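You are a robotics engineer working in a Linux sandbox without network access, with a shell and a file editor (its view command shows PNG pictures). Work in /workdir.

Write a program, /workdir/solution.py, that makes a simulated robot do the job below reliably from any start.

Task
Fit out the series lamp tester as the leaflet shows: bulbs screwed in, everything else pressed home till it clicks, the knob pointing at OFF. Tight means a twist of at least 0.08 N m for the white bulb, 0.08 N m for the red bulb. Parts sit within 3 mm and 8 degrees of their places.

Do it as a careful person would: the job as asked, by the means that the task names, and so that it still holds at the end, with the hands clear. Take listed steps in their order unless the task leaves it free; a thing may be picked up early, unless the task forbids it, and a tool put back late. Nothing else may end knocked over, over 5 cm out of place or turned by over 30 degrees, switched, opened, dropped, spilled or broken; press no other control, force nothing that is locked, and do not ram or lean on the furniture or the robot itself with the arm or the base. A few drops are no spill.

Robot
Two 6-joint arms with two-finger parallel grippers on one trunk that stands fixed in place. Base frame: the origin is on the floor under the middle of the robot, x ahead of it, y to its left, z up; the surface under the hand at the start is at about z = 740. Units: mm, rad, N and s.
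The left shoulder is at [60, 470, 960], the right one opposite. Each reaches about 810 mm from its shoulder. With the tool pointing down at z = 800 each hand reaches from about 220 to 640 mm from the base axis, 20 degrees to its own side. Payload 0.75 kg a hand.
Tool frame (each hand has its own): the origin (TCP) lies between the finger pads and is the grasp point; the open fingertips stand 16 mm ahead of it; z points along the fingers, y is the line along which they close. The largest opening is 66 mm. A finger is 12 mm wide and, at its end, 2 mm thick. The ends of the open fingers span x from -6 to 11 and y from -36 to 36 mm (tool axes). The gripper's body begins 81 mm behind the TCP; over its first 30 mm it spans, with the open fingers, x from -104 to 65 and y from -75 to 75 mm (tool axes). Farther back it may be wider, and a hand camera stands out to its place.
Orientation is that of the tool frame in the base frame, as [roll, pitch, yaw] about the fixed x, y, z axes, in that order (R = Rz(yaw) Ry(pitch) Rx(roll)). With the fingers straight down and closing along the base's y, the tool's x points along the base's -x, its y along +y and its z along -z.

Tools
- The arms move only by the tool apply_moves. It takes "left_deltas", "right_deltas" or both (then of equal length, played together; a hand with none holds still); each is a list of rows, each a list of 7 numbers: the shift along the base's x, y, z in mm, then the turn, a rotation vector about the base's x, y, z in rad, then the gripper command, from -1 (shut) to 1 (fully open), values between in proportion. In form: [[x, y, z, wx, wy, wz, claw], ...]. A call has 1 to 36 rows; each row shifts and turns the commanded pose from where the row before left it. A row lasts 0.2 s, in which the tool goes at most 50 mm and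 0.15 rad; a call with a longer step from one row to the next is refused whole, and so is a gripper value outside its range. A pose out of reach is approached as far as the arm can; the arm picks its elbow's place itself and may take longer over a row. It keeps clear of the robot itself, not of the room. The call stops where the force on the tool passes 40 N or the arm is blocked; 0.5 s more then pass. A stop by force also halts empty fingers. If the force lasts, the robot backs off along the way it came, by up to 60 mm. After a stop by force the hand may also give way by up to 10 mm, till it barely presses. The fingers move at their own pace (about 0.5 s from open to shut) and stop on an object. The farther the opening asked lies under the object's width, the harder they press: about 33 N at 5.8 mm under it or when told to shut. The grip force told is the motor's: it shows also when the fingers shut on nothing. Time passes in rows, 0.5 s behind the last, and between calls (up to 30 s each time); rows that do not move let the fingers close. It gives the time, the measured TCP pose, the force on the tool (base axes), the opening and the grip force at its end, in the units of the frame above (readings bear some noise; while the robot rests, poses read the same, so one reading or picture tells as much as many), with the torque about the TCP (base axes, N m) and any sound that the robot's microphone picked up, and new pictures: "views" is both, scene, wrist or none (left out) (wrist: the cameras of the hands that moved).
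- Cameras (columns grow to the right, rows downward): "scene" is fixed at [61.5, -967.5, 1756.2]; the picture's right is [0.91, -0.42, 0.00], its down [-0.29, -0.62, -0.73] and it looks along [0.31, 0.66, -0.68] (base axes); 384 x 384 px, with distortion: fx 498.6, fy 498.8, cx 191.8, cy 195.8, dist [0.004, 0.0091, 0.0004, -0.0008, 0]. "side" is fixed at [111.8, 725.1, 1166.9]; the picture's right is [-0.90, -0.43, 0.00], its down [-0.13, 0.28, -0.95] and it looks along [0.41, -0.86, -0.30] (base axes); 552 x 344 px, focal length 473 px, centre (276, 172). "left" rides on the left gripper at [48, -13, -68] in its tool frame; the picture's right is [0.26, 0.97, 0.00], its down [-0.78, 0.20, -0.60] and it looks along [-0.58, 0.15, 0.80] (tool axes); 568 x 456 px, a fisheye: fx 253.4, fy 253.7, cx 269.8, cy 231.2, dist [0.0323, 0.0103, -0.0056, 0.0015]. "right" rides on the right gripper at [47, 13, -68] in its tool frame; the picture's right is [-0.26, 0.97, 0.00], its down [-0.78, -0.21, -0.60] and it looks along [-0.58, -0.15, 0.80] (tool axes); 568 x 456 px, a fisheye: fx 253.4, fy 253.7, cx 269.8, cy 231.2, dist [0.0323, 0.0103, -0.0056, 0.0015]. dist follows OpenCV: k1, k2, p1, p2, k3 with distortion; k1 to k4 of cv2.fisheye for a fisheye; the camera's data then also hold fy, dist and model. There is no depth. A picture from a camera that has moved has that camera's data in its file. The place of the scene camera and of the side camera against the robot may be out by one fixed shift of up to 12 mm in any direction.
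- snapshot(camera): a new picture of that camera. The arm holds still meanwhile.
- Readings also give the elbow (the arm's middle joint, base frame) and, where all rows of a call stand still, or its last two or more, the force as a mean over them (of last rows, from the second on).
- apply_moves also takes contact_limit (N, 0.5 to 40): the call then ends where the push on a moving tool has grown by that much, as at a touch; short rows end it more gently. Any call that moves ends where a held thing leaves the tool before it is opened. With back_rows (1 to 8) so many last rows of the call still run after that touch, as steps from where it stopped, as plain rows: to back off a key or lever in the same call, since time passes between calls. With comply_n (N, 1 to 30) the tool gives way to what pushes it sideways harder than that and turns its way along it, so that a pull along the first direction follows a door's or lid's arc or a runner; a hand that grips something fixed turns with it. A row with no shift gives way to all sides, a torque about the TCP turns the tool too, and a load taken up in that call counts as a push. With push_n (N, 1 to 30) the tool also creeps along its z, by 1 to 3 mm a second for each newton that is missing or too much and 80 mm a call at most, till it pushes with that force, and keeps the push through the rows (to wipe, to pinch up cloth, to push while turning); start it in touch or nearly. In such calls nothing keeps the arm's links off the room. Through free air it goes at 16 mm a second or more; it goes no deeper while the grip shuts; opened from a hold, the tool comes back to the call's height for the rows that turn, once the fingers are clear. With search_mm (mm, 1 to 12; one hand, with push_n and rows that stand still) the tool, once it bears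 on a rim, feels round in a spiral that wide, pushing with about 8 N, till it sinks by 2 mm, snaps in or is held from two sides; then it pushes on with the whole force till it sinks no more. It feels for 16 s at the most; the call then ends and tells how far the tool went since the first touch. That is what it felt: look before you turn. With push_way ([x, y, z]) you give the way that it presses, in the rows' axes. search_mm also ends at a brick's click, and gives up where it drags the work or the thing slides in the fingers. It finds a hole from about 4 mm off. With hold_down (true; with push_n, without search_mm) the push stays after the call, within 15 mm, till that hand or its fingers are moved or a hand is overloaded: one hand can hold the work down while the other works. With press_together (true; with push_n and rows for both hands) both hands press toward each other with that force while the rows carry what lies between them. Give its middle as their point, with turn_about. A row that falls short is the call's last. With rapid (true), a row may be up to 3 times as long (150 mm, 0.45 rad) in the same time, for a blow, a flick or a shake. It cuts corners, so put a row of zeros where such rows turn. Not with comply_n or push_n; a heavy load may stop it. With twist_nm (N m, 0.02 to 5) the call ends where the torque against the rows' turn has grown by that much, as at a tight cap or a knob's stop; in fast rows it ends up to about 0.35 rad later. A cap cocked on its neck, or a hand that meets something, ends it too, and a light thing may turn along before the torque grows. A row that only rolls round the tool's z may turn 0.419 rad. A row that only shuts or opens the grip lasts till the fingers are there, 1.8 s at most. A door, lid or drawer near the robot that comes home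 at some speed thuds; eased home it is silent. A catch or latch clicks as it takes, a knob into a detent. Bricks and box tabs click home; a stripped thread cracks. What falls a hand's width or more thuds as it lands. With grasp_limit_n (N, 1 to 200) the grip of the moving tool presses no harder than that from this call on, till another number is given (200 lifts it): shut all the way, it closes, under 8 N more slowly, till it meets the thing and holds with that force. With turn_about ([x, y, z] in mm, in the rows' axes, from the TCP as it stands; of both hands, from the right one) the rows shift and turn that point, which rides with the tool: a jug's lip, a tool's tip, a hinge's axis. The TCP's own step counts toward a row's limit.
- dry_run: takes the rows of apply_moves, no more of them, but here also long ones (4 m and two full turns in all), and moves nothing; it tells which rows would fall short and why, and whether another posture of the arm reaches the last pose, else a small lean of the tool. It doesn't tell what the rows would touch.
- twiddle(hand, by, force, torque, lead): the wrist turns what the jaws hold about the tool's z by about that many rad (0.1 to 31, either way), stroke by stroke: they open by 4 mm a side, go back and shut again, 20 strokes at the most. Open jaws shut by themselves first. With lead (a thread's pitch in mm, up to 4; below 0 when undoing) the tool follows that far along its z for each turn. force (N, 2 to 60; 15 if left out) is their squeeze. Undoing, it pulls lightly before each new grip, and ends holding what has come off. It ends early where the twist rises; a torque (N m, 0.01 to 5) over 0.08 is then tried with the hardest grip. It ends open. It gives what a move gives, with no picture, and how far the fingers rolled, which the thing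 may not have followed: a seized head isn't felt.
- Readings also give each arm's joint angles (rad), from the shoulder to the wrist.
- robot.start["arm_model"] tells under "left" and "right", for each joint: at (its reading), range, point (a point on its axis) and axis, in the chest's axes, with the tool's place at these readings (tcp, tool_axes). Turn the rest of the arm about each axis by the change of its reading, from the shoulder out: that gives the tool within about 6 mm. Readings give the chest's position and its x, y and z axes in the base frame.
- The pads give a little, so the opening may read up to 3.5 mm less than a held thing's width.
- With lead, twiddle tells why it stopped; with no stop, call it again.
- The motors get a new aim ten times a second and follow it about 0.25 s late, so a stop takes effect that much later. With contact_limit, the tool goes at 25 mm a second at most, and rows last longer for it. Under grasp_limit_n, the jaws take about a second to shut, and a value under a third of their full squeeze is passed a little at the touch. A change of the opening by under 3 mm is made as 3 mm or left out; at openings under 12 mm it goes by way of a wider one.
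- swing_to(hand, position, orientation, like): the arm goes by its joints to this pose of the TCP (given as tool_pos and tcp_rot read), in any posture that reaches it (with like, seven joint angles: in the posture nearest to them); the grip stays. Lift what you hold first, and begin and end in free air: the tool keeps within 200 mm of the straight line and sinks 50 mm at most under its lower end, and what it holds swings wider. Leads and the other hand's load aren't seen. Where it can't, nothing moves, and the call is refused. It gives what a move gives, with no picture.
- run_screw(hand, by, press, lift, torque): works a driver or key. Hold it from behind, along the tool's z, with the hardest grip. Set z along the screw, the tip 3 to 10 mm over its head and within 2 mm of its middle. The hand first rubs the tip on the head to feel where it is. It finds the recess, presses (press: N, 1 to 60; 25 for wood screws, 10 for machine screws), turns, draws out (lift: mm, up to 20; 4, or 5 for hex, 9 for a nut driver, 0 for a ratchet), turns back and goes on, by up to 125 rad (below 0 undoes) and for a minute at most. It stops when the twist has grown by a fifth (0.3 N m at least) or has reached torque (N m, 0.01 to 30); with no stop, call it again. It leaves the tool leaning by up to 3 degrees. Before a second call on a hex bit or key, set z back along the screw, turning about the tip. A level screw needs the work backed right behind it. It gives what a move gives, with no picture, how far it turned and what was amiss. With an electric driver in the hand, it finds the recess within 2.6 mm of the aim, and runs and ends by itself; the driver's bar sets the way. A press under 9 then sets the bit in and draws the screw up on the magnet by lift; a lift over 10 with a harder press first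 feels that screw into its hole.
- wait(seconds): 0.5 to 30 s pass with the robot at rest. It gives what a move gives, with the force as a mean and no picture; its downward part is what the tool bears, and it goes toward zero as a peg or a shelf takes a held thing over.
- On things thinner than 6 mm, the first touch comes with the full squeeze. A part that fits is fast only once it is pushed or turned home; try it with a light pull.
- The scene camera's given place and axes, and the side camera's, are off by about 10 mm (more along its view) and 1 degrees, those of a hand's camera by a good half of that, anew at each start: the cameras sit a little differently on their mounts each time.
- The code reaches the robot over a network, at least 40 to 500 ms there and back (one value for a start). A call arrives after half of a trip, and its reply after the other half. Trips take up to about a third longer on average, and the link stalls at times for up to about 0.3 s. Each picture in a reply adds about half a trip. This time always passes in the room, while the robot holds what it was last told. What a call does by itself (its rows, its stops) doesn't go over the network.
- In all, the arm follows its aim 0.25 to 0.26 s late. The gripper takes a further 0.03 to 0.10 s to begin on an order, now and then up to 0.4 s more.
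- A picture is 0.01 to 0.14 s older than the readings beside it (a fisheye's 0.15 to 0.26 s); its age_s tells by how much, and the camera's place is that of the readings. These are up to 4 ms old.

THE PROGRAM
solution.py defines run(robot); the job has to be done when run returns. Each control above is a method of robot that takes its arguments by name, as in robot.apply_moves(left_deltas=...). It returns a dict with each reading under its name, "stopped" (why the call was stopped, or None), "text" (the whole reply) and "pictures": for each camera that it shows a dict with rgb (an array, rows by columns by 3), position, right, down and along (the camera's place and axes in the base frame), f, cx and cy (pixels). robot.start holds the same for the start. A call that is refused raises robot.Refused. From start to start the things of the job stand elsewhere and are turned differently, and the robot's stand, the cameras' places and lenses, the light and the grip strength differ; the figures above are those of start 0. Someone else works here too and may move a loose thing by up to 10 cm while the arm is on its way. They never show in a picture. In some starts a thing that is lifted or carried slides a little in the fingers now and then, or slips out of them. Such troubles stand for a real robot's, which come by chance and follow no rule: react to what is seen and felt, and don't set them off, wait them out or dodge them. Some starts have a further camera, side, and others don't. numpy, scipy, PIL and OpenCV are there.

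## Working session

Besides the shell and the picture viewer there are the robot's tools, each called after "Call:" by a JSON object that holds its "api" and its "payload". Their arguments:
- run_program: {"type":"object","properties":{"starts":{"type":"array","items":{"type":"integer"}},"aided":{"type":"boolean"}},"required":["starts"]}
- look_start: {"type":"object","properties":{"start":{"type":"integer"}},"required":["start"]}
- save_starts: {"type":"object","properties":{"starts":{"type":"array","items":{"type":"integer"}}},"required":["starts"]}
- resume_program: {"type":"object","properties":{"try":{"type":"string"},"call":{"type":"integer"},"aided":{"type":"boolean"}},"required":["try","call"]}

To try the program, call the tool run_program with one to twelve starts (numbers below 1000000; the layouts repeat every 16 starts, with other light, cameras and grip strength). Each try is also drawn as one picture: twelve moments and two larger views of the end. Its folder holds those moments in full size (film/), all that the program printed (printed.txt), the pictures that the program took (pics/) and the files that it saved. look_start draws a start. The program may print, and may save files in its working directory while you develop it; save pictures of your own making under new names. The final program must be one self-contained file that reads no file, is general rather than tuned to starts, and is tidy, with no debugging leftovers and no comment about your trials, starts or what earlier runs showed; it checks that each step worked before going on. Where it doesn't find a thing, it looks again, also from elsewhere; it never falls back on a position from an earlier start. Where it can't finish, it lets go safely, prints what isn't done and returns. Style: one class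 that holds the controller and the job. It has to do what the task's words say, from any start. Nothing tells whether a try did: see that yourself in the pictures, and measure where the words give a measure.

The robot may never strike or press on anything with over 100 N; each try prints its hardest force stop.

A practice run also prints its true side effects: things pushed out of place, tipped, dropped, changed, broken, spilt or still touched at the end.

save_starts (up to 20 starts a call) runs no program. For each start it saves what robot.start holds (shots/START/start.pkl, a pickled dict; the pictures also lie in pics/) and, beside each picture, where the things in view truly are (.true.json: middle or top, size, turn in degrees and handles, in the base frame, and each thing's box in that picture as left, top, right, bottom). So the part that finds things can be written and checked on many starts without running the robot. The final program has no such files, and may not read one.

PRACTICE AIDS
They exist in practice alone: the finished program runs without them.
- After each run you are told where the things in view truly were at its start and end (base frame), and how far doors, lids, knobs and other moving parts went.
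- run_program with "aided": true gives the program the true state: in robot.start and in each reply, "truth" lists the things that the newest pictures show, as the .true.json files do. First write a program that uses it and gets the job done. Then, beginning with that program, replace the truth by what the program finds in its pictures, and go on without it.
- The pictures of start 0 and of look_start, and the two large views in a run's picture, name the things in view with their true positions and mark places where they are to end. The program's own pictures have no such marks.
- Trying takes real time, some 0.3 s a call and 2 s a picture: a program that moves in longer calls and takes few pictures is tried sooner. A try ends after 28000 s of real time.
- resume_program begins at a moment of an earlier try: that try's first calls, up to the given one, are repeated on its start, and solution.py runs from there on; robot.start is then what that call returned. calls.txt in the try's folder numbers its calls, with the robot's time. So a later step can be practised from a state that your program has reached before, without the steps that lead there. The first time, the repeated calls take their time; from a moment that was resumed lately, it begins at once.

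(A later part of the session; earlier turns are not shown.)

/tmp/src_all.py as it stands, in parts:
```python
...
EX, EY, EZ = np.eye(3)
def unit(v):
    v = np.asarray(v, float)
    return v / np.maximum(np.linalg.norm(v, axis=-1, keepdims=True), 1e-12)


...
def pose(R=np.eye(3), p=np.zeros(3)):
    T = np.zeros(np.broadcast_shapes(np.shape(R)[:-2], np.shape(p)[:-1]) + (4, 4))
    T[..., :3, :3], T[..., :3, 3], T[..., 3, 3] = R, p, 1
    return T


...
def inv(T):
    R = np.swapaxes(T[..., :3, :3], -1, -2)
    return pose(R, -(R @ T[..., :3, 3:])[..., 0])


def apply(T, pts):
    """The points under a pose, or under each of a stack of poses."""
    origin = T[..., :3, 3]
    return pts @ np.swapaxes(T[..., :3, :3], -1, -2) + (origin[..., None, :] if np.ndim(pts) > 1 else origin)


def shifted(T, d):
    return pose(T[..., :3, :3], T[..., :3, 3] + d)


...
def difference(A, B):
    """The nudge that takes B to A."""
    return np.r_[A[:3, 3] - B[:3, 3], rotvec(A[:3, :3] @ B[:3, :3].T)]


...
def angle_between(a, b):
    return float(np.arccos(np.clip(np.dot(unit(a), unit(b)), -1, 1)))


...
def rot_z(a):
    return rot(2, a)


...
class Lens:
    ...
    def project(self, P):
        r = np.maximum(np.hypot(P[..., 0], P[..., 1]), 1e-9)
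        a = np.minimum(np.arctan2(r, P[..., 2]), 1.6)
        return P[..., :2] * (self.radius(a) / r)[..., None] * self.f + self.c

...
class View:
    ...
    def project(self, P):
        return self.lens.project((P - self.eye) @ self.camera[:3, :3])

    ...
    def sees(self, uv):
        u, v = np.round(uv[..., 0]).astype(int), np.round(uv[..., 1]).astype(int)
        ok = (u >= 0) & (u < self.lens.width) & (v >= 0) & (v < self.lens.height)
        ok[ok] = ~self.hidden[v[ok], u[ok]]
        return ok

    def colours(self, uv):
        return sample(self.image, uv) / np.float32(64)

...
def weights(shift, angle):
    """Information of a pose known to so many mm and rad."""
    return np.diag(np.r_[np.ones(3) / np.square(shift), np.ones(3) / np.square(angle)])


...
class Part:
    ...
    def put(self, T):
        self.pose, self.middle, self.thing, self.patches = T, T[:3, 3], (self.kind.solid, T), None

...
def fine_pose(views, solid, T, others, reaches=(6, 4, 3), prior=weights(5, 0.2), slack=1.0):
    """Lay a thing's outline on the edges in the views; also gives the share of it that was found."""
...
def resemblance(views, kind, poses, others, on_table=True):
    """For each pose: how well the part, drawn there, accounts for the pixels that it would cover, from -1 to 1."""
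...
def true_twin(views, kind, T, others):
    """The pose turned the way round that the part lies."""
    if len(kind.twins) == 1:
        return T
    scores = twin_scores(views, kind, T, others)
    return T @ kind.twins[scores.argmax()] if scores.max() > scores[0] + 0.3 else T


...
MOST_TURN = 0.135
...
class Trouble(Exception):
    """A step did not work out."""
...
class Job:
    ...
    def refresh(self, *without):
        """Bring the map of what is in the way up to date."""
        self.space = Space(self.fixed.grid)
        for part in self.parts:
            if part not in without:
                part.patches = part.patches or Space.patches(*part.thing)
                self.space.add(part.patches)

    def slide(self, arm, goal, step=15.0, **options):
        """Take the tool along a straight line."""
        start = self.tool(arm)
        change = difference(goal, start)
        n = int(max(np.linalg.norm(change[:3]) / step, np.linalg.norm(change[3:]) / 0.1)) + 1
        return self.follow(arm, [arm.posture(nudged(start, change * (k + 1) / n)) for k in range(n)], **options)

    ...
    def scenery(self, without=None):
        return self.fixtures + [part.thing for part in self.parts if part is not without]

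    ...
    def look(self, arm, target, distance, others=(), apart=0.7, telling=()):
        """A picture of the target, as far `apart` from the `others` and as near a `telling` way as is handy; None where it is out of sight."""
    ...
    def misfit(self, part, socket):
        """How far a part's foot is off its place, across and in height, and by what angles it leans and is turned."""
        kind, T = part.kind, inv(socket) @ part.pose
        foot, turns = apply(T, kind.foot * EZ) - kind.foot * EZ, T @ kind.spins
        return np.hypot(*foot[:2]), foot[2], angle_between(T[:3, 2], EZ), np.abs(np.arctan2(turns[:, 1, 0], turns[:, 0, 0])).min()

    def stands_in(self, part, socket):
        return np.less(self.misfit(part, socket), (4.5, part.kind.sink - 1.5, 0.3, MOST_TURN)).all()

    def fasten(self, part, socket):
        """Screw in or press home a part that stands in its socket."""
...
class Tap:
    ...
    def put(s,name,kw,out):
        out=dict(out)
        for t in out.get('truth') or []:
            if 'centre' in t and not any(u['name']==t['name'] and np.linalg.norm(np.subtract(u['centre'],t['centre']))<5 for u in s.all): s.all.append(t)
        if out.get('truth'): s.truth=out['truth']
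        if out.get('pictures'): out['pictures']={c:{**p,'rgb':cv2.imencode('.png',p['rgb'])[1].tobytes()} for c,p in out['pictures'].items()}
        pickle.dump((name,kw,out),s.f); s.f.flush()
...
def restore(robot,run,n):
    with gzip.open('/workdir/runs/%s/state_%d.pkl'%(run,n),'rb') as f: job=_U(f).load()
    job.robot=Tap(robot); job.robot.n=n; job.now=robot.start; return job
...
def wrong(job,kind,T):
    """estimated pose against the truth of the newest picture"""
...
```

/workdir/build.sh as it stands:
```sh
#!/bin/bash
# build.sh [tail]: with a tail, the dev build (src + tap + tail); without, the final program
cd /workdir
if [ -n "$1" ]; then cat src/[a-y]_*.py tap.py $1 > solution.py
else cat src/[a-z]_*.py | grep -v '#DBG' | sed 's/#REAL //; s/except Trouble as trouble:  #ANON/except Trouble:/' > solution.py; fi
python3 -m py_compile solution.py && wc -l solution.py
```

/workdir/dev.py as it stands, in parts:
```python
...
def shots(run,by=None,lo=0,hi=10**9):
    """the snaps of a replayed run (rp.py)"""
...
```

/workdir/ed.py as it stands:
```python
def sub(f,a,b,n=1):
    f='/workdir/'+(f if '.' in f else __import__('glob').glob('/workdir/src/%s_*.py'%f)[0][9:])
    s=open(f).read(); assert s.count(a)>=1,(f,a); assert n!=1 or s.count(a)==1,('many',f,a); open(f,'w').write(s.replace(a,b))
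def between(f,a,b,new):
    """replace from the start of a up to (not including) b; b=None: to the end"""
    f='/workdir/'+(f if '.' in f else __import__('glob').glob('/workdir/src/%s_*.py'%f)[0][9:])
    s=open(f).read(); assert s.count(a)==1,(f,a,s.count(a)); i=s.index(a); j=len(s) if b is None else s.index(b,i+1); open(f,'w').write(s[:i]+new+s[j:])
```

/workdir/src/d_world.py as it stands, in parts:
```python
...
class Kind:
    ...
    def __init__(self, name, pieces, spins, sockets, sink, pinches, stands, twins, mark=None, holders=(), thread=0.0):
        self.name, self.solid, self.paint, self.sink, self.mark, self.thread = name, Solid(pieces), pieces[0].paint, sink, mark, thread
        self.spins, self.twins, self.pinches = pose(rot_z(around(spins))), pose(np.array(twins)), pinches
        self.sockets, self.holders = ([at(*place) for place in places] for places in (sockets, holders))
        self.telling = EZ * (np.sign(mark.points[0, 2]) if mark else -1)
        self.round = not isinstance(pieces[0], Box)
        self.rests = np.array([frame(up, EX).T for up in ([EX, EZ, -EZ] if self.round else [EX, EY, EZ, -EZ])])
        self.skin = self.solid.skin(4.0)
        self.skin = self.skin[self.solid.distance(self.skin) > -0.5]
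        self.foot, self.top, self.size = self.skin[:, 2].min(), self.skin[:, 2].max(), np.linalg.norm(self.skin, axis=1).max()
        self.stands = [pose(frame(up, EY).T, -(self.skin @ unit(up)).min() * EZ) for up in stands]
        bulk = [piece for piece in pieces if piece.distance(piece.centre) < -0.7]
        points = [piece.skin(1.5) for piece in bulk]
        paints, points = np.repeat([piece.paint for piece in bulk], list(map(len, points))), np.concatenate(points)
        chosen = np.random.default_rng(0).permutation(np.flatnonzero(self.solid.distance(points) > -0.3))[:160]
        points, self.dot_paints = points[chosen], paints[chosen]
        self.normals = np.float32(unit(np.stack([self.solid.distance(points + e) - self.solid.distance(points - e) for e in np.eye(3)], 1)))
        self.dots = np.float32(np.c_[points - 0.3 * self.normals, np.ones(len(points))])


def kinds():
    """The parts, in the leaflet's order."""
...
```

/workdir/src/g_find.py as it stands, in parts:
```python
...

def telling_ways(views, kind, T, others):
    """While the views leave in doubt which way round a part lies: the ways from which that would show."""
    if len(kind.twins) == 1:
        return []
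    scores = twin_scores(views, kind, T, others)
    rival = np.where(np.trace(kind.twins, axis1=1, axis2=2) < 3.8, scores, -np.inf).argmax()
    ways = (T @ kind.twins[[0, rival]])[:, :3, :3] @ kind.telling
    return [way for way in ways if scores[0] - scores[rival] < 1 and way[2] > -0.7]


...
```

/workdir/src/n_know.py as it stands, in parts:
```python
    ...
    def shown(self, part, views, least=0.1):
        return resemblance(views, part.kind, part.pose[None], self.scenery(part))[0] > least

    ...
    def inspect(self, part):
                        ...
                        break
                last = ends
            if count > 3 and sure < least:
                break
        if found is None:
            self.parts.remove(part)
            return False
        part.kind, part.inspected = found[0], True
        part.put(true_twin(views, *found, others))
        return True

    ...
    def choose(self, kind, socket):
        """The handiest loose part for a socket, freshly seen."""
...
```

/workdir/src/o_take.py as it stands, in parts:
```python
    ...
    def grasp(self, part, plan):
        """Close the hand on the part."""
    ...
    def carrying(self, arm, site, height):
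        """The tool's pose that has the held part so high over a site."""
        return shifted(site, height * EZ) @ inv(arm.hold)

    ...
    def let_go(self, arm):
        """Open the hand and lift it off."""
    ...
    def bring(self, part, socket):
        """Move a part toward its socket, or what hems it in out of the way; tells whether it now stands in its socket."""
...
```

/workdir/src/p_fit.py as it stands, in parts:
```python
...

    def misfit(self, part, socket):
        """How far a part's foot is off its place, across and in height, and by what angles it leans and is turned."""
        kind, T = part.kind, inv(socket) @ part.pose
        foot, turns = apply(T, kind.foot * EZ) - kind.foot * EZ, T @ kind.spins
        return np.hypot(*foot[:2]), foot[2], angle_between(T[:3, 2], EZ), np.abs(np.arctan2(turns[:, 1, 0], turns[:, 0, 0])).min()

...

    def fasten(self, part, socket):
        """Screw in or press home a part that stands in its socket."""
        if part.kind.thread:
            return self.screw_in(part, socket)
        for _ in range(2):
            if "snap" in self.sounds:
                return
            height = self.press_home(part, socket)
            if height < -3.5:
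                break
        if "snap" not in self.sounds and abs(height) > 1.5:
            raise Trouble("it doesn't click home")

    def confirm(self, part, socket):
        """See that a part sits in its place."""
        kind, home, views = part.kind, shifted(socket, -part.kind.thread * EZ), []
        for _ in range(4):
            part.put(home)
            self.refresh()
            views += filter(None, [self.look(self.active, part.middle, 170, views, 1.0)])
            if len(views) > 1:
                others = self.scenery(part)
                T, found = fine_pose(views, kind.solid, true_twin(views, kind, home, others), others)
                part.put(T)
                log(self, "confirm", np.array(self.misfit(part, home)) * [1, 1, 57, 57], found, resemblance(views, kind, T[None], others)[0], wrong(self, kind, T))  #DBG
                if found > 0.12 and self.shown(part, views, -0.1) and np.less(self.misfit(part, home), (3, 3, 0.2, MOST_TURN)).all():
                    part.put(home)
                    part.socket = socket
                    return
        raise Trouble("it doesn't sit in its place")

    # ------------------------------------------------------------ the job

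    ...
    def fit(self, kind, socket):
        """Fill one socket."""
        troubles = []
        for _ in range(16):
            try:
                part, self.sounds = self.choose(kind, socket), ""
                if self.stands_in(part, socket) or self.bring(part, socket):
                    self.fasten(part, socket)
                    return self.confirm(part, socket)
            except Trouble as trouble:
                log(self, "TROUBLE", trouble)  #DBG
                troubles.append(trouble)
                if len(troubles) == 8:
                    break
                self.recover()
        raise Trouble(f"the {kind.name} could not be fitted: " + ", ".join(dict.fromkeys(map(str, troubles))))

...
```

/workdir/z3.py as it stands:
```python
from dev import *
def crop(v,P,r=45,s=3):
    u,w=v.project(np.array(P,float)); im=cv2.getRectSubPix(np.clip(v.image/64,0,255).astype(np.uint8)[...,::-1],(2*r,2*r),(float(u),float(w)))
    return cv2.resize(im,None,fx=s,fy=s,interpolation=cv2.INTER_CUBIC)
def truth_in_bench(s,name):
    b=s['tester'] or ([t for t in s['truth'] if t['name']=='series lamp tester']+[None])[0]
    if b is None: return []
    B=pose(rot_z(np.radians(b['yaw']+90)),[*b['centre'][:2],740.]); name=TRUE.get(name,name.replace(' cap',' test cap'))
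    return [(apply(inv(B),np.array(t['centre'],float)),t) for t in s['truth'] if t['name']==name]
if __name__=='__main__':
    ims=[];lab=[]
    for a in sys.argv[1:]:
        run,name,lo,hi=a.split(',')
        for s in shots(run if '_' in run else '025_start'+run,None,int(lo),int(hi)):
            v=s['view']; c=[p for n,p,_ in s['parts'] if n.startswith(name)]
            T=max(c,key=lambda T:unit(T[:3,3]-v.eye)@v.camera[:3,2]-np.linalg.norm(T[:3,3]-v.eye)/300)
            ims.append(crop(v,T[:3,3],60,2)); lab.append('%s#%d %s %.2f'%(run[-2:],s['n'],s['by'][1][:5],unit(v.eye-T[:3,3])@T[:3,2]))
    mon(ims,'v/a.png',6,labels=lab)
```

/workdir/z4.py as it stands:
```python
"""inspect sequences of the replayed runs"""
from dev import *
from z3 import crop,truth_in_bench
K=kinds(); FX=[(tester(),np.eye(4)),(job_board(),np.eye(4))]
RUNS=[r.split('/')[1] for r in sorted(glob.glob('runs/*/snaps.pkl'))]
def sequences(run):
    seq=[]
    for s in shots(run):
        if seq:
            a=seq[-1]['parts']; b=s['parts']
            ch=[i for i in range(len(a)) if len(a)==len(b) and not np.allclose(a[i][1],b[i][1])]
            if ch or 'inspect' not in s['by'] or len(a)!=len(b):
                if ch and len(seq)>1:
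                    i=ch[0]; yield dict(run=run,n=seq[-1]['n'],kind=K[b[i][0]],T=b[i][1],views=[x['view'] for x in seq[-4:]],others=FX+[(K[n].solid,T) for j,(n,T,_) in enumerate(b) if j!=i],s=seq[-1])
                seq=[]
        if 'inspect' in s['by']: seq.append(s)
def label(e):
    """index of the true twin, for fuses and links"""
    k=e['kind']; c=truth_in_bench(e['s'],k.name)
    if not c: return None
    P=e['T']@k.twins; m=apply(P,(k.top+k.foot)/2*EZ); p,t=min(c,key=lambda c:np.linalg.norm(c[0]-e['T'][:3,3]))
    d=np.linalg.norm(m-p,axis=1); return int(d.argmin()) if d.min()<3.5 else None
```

```bash
cd /workdir; cat > d1.py <<'E'
from z4 import *
k=K['knob']; home=k.sockets[0]
def pointer(views,T,sa=0.4):
    r,y=np.meshgrid(np.arange(4,13.1),np.arange(-4,4.1,0.25),indexing='ij'); out=[]
    for v in views:
        P=apply(T,np.stack([r,y,0*r+k.top],-1)); light=v.colours(v.project(P)).sum(-1)
        w=np.maximum(light-(light.max(1)+light.min(1))[:,None]/2,0); mid=(w*y).sum(1)/(w.sum(1)+1e-6)
        A=np.c_[np.ones(len(r)),r[:,0]]; out.append(np.linalg.solve(A.T@A+np.diag([(0.3/sa)**2,0]),A.T@mid)[1])
    return np.array(out)
E=[]
for run in RUNS:
    S=[s for s in shots(run,'confirm') if [n for n,_,d in s['parts'] if d]==['lens']]
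    if len(S)<2: continue
    S=S[-2:]; tr=truth_in_bench(S[-1],'knob'); b=[t for t in S[-1]['truth'] if t['name']=='series lamp tester']
    if not tr: continue
    true=(tr[0][1]['yaw']+90); V=[s['view'] for s in S]; O=FX+[(K[m].solid,T) for m,T,_ in S[-1]['parts'] if m!='knob']
    yaw=lambda T:np.degrees(np.arctan2(T[1,0],T[0,0])); e=[]
    for a0 in (0,0.1):
        T0=home@pose(rot_z(np.radians(true)+a0))
        T=fine_pose(V,k.solid,T0,O)[0]; U=fine_pose(V,k.solid,T0,O,(6,4,3),weights(0.7,np.array([.005,.005,.3])))[0]
        e+=[yaw(T),yaw(U)]
        for W in (T0,U): e+=[yaw(W)+np.degrees(pointer(V,W,sa).mean()) for sa in (0.05,0.3,5)]
    E.append(np.array(e)-true); print(run[-2:],true,np.round([unit(v.eye-home[:3,3])[2] for v in V],2),E[-1][:8].round(1))
E=np.array(E); print(E.mean(0).round(1)); print(E.std(0).round(1)); print(np.abs(E).max(0).round(1))
E
python3 d1.py
```

```text
32 2.0 [0.97 0.72] [-0.4  0.2  3.6  1.5 -0.5  2.1  0.8 -0.5]
33 3.0 [0.98 0.68] [ 1.1  0.6 -3.1 -1.4  0.3 -3.  -1.4  0.3]
37 3.0 [0.97 0.71] [-0.1  1.1  3.5  1.7 -0.2  3.1  1.5 -0.1]
39 4.0 [0.98 0.66] [-2.4 -2.4  2.9  1.2 -0.4  2.   0.7 -0.5]
34 0.0 [0.98 0.67] [-0.8 -0.8  3.1  0.8 -1.6  1.6  0.1 -1.4]
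35 -1.0 [0.99 0.63] [-0.4 -0.6 -0.8 -0.6 -0.5 -1.2 -0.9 -0.5]
36 3.0 [0.89 0.71] [-0.8 -0.9  4.   1.7 -0.6  4.   1.7 -0.6]
38 0.0 [0.97 0.57] [-0.3  0.1  6.7  2.7 -1.4  4.7  1.7 -1.5]
40 0.0 [0.97 0.71] [ 0.3  1.4  4.2  1.9 -0.4  2.9  1.3 -0.3]
41 -2.0 [0.95 0.71] [-0.1  0.2  3.4  1.2 -0.9  2.1  0.6 -0.9]
42 -4.0 [0.97 0.72] [ 0.3  0.9  3.1  1.4 -0.4  2.4  1.2 -0.1]
43 3.0 [0.85 0.85] [-3.4 -4.6  0.7  0.2 -0.3  0.2 -0.1 -0.3]
18 -1.0 [0.97 0.71] [ 0.5  2.   3.7  1.5 -0.8  2.7  1.  -0.7]
43 3.0 [0.86 0.85] [ 0.  -3.   2.   1.3  0.6  1.2  0.9  0.6]
44 0.0 [0.76 0.96] [ 0.5  0.7  1.1  0.1 -0.9  0.6 -0.2 -1. ]
45 0.0 [1.   0.63] [-2.2 -1.8  6.6  3.4  0.2  3.2  1.7  0.2]
46 -2.0 [1.   0.61] [-1.6 -1.8  5.3  2.7 -0.1  2.8  1.5  0.1]
47 0.0 [0.97 0.71] [-0.2  0.2  3.1  1.2 -0.7  2.   0.6 -0.7]
58 3.0 [0.98 0.67] [-1.2 -1.1  3.5  1.4 -0.8  1.9  0.6 -0.9]
59 3.0 [0.91 0.49] [ 1.9  2.3  9.9  4.4 -1.2  7.3  3.3 -0.8]
[-0.5 -0.4  3.3  1.4 -0.5  2.1  0.8 -0.5  0.4  1.2  3.5  1.7 -0.2  2.2  0.9 -0.4]
[1.2 1.7 2.7 1.3 0.5 2.1 1.  0.5 1.6 2.7 2.8 1.4 0.5 2.1 1.  0.6]
[ 3.4  4.6  9.9  4.4  1.6  7.3  3.3  1.5  4.1  8.  10.9  5.5  1.1  7.4  3.4  1.5]
```

```bash
cd /workdir; python3 - <<'E'
from ed import *
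sub('g','''def telling_ways(''','''def aimed(views, kind, T):
    """The pose of a knob, turned to the run of its pointer's bright line in the views that face it."""
    along, across = np.meshgrid(np.arange(4, 13.1), np.arange(-4, 4.1, 0.25), indexing="ij")
    slopes, trusts = [0.0], [1.0]
    for view in views if kind.turnable else ():
        uv = view.project(apply(T, np.stack([along, across, 0 * along + kind.top], -1)))
        if view.sees(uv).all() and unit(view.eye - T[:3, 3]) @ T[:3, 2] > 0.4:
            light = view.colours(uv).sum(-1)
            bright = np.maximum(light - (light.max(1) + light.min(1))[:, None] / 2, 0) + 1e-6
            line, (scatter,), *_ = np.polyfit(along[:, 0], (bright * across).sum(1) / bright.sum(1), 1, full=True)
            slopes.append(line[0])
            trusts.append(1 / (0.1 + scatter) ** 2)
    return T @ pose(rot_z(np.average(slopes, weights=trusts)))


def telling_ways(''')
sub('d','''        self.round = not isinstance(pieces[0], Box)
''','''        self.round, self.turnable = not isinstance(pieces[0], Box), spins == 1
''')
sub('n','part.put(true_twin(views, *found, others))','part.put(aimed(views, part.kind, true_twin(views, *found, others)))')
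between('p','    def misfit(self','    def fasten(','''    def fasten(''' [:0] + '''    def sits(self, part, place, across, height, lean):
        """Whether a part's foot is within so many mm of a place, it leans by less than an angle and, if keyed, isn't turned."""
        kind, T = part.kind, inv(place) @ part.pose
        foot = apply(T, kind.foot * EZ) - kind.foot * EZ
        keyed = kind.turnable or (T @ kind.spins)[:, 0, 0].max() > np.cos(MOST_TURN)
        return keyed and np.hypot(*foot[:2]) < across and foot[2] < height and angle_between(T[:3, 2], EZ) < lean

''')
between('p','    def confirm(self','    # ------------------------------------------------------------ the job','''    def check_seat(self, part, home):
        """See that a part sits at home; gives the angle by which a knob is turned from there."""
        kind, views = part.kind, []
        for _ in range(4):
            part.put(home)
            self.refresh()
            views += filter(None, [self.look(self.active, part.middle, 170, views, 1.0)])
            if len(views) > 1:
                others = self.scenery(part)
                T, found = fine_pose(views, kind.solid, true_twin(views, kind, home, others), others)
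                part.put(aimed(views, kind, T))
                log(self, "confirm", difference(part.pose, home) * [1, 1, 1, 57, 57, 57], found, resemblance(views, kind, T[None], others)[0], wrong(self, kind, part.pose))  #DBG
                if found > 0.12 and self.shown(part, views, -0.1) and self.sits(part, home, 3, 3, 0.2):
                    angle = kind.turnable * np.arctan2(part.pose[1, 0], part.pose[0, 0])
                    part.put(home @ pose(rot_z(angle)))
                    return angle
        raise Trouble("it doesn't sit in its place")

    def turn(self, part, angle):
        """Turn the knob on its shaft."""
        target = part.pose @ pose(rot_z(angle))
        plan = self.plan(part, target)
        if not any(site is target for site in plan.sites):
            raise Trouble("it can't be turned")
        self.grasp(part, plan)
        with suppress(Trouble):
            self.slide(plan.arm, self.carrying(plan.arm, target, 0), still=3)
        if plan.arm.load:
            self.let_go(plan.arm)

    def confirm(self, part, socket):
        """Count a part as fitted once it is seen in its place. The knob, which lags behind the fingers, is turned till it points at OFF."""
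        for limit in np.linspace(0.07, 0.12, 10):
            angle = self.check_seat(part, shifted(socket, -part.kind.thread * EZ))
            if abs(angle) < limit:
                part.socket = socket
                return
            self.turn(part, np.clip(-1.4 * angle, -0.8, 0.8))
        raise Trouble("it doesn't point at OFF")

''')
sub('p','if self.stands_in(part, socket) or','if self.sits(part, socket, 4.5, kind.sink - 1.5, 0.3) or')
E
grep -n "misfit\|stands_in" src/*.py; cat > exp14.py <<'E'
import sys
def run(robot):
    job=restore(robot,'026_start45',113); new=kinds()
    for p in job.parts: p.kind.turnable=new[p.kind.name].turnable
    kind=job.kinds['knob']; home=kind.sockets[0]
    socket=home@pose(rot_z(-1.0))
    global log; log0=log
    log=lambda job,*a: log0(job,*a) if a[0] in('confirm','inspected','plan','in hand') else None
    try:
        part=job.choose(kind,socket); job.sounds=''
        while not job.bring(part,socket): part=job.choose(kind,socket)
        job.fasten(part,socket); job.confirm(part,home)
    except Trouble as t: print('TROUBLE',t)
E
./build.sh exp14.py
```

```text
2468 solution.py
```

Call:
{"api": "resume_program", "payload": {"try": "026_start45", "call": 113, "aided": true}}

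```text
start 45: the program ran to its end; ended at 329 s after 61 calls; force stops 0; side effects: none; picture: runs/029_start45/film.png
truly, at the start (base frame, mm): white bulb middle [585.0, 310.0, 786.0], turned -90.0 degrees; red bulb middle [615.0, 361.0, 768.0], turned -107.0 degrees; china fuse carrier middle [647.0, -158.0, 758.0], turned 0.0 degrees; china fuse carrier middle [395.0, -176.0, 760.0], turned 177.0 degrees; yellow test capacitor middle [316.0, 215.0, 752.0], turned 22.0 degrees; blue test capacitor middle [431.0, 337.0, 764.0], turned -109.0 degrees; green test capacitor middle [401.0, 412.0, 766.0], turned -30.0 degrees; black shorting link middle [559.0, -177.0, 755.0], turned 2.0 degrees; black shorting link middle [534.0, -252.0, 755.0], turned 157.0 degrees; black shorting link middle [485.0, -176.0, 755.0], turned -100.0 degrees; regulator knob middle [477.0, -266.0, 758.0], turned 100.0 degrees; orange neon lens middle [427.0, -247.0, 757.0], turned -97.0 degrees; series lamp tester middle [510.0, 85.0, 782.0], turned -90.0 degrees; tester job board middle [510.0, 85.0, 753.0], turned -90.0 degrees; blue work t-shirt middle [477.0, -412.0, 784.0], its own corners (two of the hem, then the upper outer ends) [[383.0, -420.0, 743.0], [487.0, -394.0, 742.0], [396.0, -537.0, 752.0], [409.0, -353.0, 741.0]], the middle of its top edge [586.0, -444.0, 744.0], 12% lying open
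truly, at the end (base frame, mm): white bulb middle [585.0, 310.0, 786.0], turned -90.0 degrees; red bulb middle [615.0, 361.0, 768.0], turned -107.0 degrees; china fuse carrier middle [647.0, -158.0, 758.0], turned 0.0 degrees; china fuse carrier middle [395.0, -176.0, 760.0], turned 177.0 degrees; yellow test capacitor middle [316.0, 215.0, 752.0], turned 22.0 degrees; blue test capacitor middle [431.0, 337.0, 764.0], turned -109.0 degrees; green test capacitor middle [401.0, 412.0, 766.0], turned -30.0 degrees; black shorting link middle [559.0, -177.0, 755.0], turned 2.0 degrees; black shorting link middle [534.0, -252.0, 755.0], turned 157.0 degrees; black shorting link middle [485.0, -176.0, 755.0], turned -100.0 degrees; regulator knob middle [455.0, -33.0, 802.0], turned -93.0 degrees; orange neon lens middle [514.0, 82.0, 801.0], turned -48.0 degrees; series lamp tester middle [510.0, 85.0, 782.0], turned -90.0 degrees; tester job board middle [510.0, 85.0, 753.0], turned -90.0 degrees; blue work t-shirt middle [477.0, -412.0, 784.0], its own corners (two of the hem, then the upper outer ends) [[383.0, -420.0, 743.0], [487.0, -394.0, 742.0], [396.0, -537.0, 752.0], [409.0, -353.0, 741.0]], the middle of its top edge [586.0, -444.0, 744.0], 12% lying open; tester leaflet middle [793.0, 59.0, 873.0], turned -89.0 degrees
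#118 t227 inspected [('knob', 0.63), ('link', 0.18)]  (err [-1. -0.  1.] tilt 3/0 yaw -171/-170) | F [-3.3 -3.6  0.9] 66.0  
#118 t227 plan knob 1.21 right [ 0.19 -0.11 -0.98]  [True] | F [-3.3 -3.6  0.9] 66.0  
#125 t241 in hand [ 0.58  0.22  0.3  -0.01  0.03  0.  ] 0.62 (err [-0. -0.  0.] tilt 2/1 yaw -172/-171) | F [-0.  -0.4 -2.6] 30.7  
#128 t250 in hand [-0.08  0.01  0.08  0.   -0.    0.  ] 0.51 (err [-0.  1. -1.] tilt 0/1 yaw -57/-56) | F [-0.6 -0.9  0.4] 30.7  
#130 t252 in hand [-0.07  0.02  0.15 -0.    0.01  0.  ] 0.47 (err [-0. -0. -1.] tilt 1/1 yaw -58/-56) | F [0.9 0.5 1.4] 30.7  
#144 t278 confirm [ -0.03  -0.02   0.78  -1.95  -2.08 -54.84] 0.59 0.80 (err [-0. -0. -1.] tilt 3/0 yaw -55/-56) | F [1.2 0.4 1.2] 65.7  
#158 t305 confirm [ -0.34   0.33   0.8   -0.92  -1.06 -32.61] 0.66 0.85 (err [-0.  0. -1.] tilt 1/0 yaw -33/-33) | F [-6.  -3.3  0.4] 66.0  
#174 t329 confirm [-0.38  0.19  0.75 -0.97 -0.36 -3.41] 0.62 0.84 (err [-0.  0. -1.] tilt 1/0 yaw -3/-3) | F [ 4.9  2.7 -1.6] 65.7
```

```bash
cd /workdir; ls; cat build.sh; wc -l src/*
```

```text
__pycache__
b1.py
b2.py
b3.py
build.sh
c1.py
c2.py
c3.py
c4.py
c5.py
c6.py
c7.py
c8.py
c9.py
d1.py
dev.py
ed.py
exp10.py
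exp11.py
exp12.py
exp13.py
exp14.py
exp2.py
exp3.py
exp4.py
exp5.py
exp6.py
exp7.py
exp8.py
exp9.py
explore_lib.py
fitbench.py
fitfinger.py
fitpaints.py
fitparts.py
full.py
lg.sh
mon.py
pics
rp.py
runs
sfm.py
shots
solution.py
src
src_bak10
src_bak5
src_bak6
src_bak7
src_bak8
src_bak9
start0
surv.py
surv2.py
survey.py
t1.py
t10.py
t11.py
t12.py
t13.py
t14.py
t15.py
t16.py
t17.py
t18.py
t19.py
t2.py
t20.py
t21.py
t22.py
t23.py
t24.py
t25.py
t26.py
t27.py
t28.py
t29.py
t3.py
t30.py
t31.py
t32.py
t33.py
t34.py
t35.py
t4.py
t5.py
t6.py
t7.py
t8.py
t9.py
tap.py
u1.py
u2.py
u3.py
u4.py
u5.py
u6.py
u7.py
u8.py
u9.py
v
w1.py
w2.py
w3.py
x1.py
x2.py
x3.py
x4.py
x5.py
x6.py
y1.py
y2.py
y3.py
y4.py
y5.py
z1.py
z2.py
z3.py
z4.py
z5.py
z6.py
z7.py
z8.py
z9.py
#!/bin/bash
# build.sh [tail]: with a tail, the dev build (src + tap + tail); without, the final program
cd /workdir
if [ -n "$1" ]; then cat src/[a-y]_*.py tap.py $1 > solution.py
else cat src/[a-z]_*.py | grep -v '#DBG' | sed 's/#REAL //; s/except Trouble as trouble:  #ANON/except Trouble:/' > solution.py; fi
python3 -m py_compile solution.py && wc -l solution.py
   157 src/a_kin.py
    33 src/b_cam.py
   196 src/c_shapes.py
   148 src/d_world.py
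    71 src/e_hand.py
   245 src/f_vision.py
   345 src/g_find.py
    90 src/h_space.py
    85 src/i_arm.py
   109 src/j_plan.py
   254 src/m_job.py
   168 src/n_know.py
   194 src/o_take.py
   294 src/p_fit.py
     4 src/z_run.py
  2393 total
```

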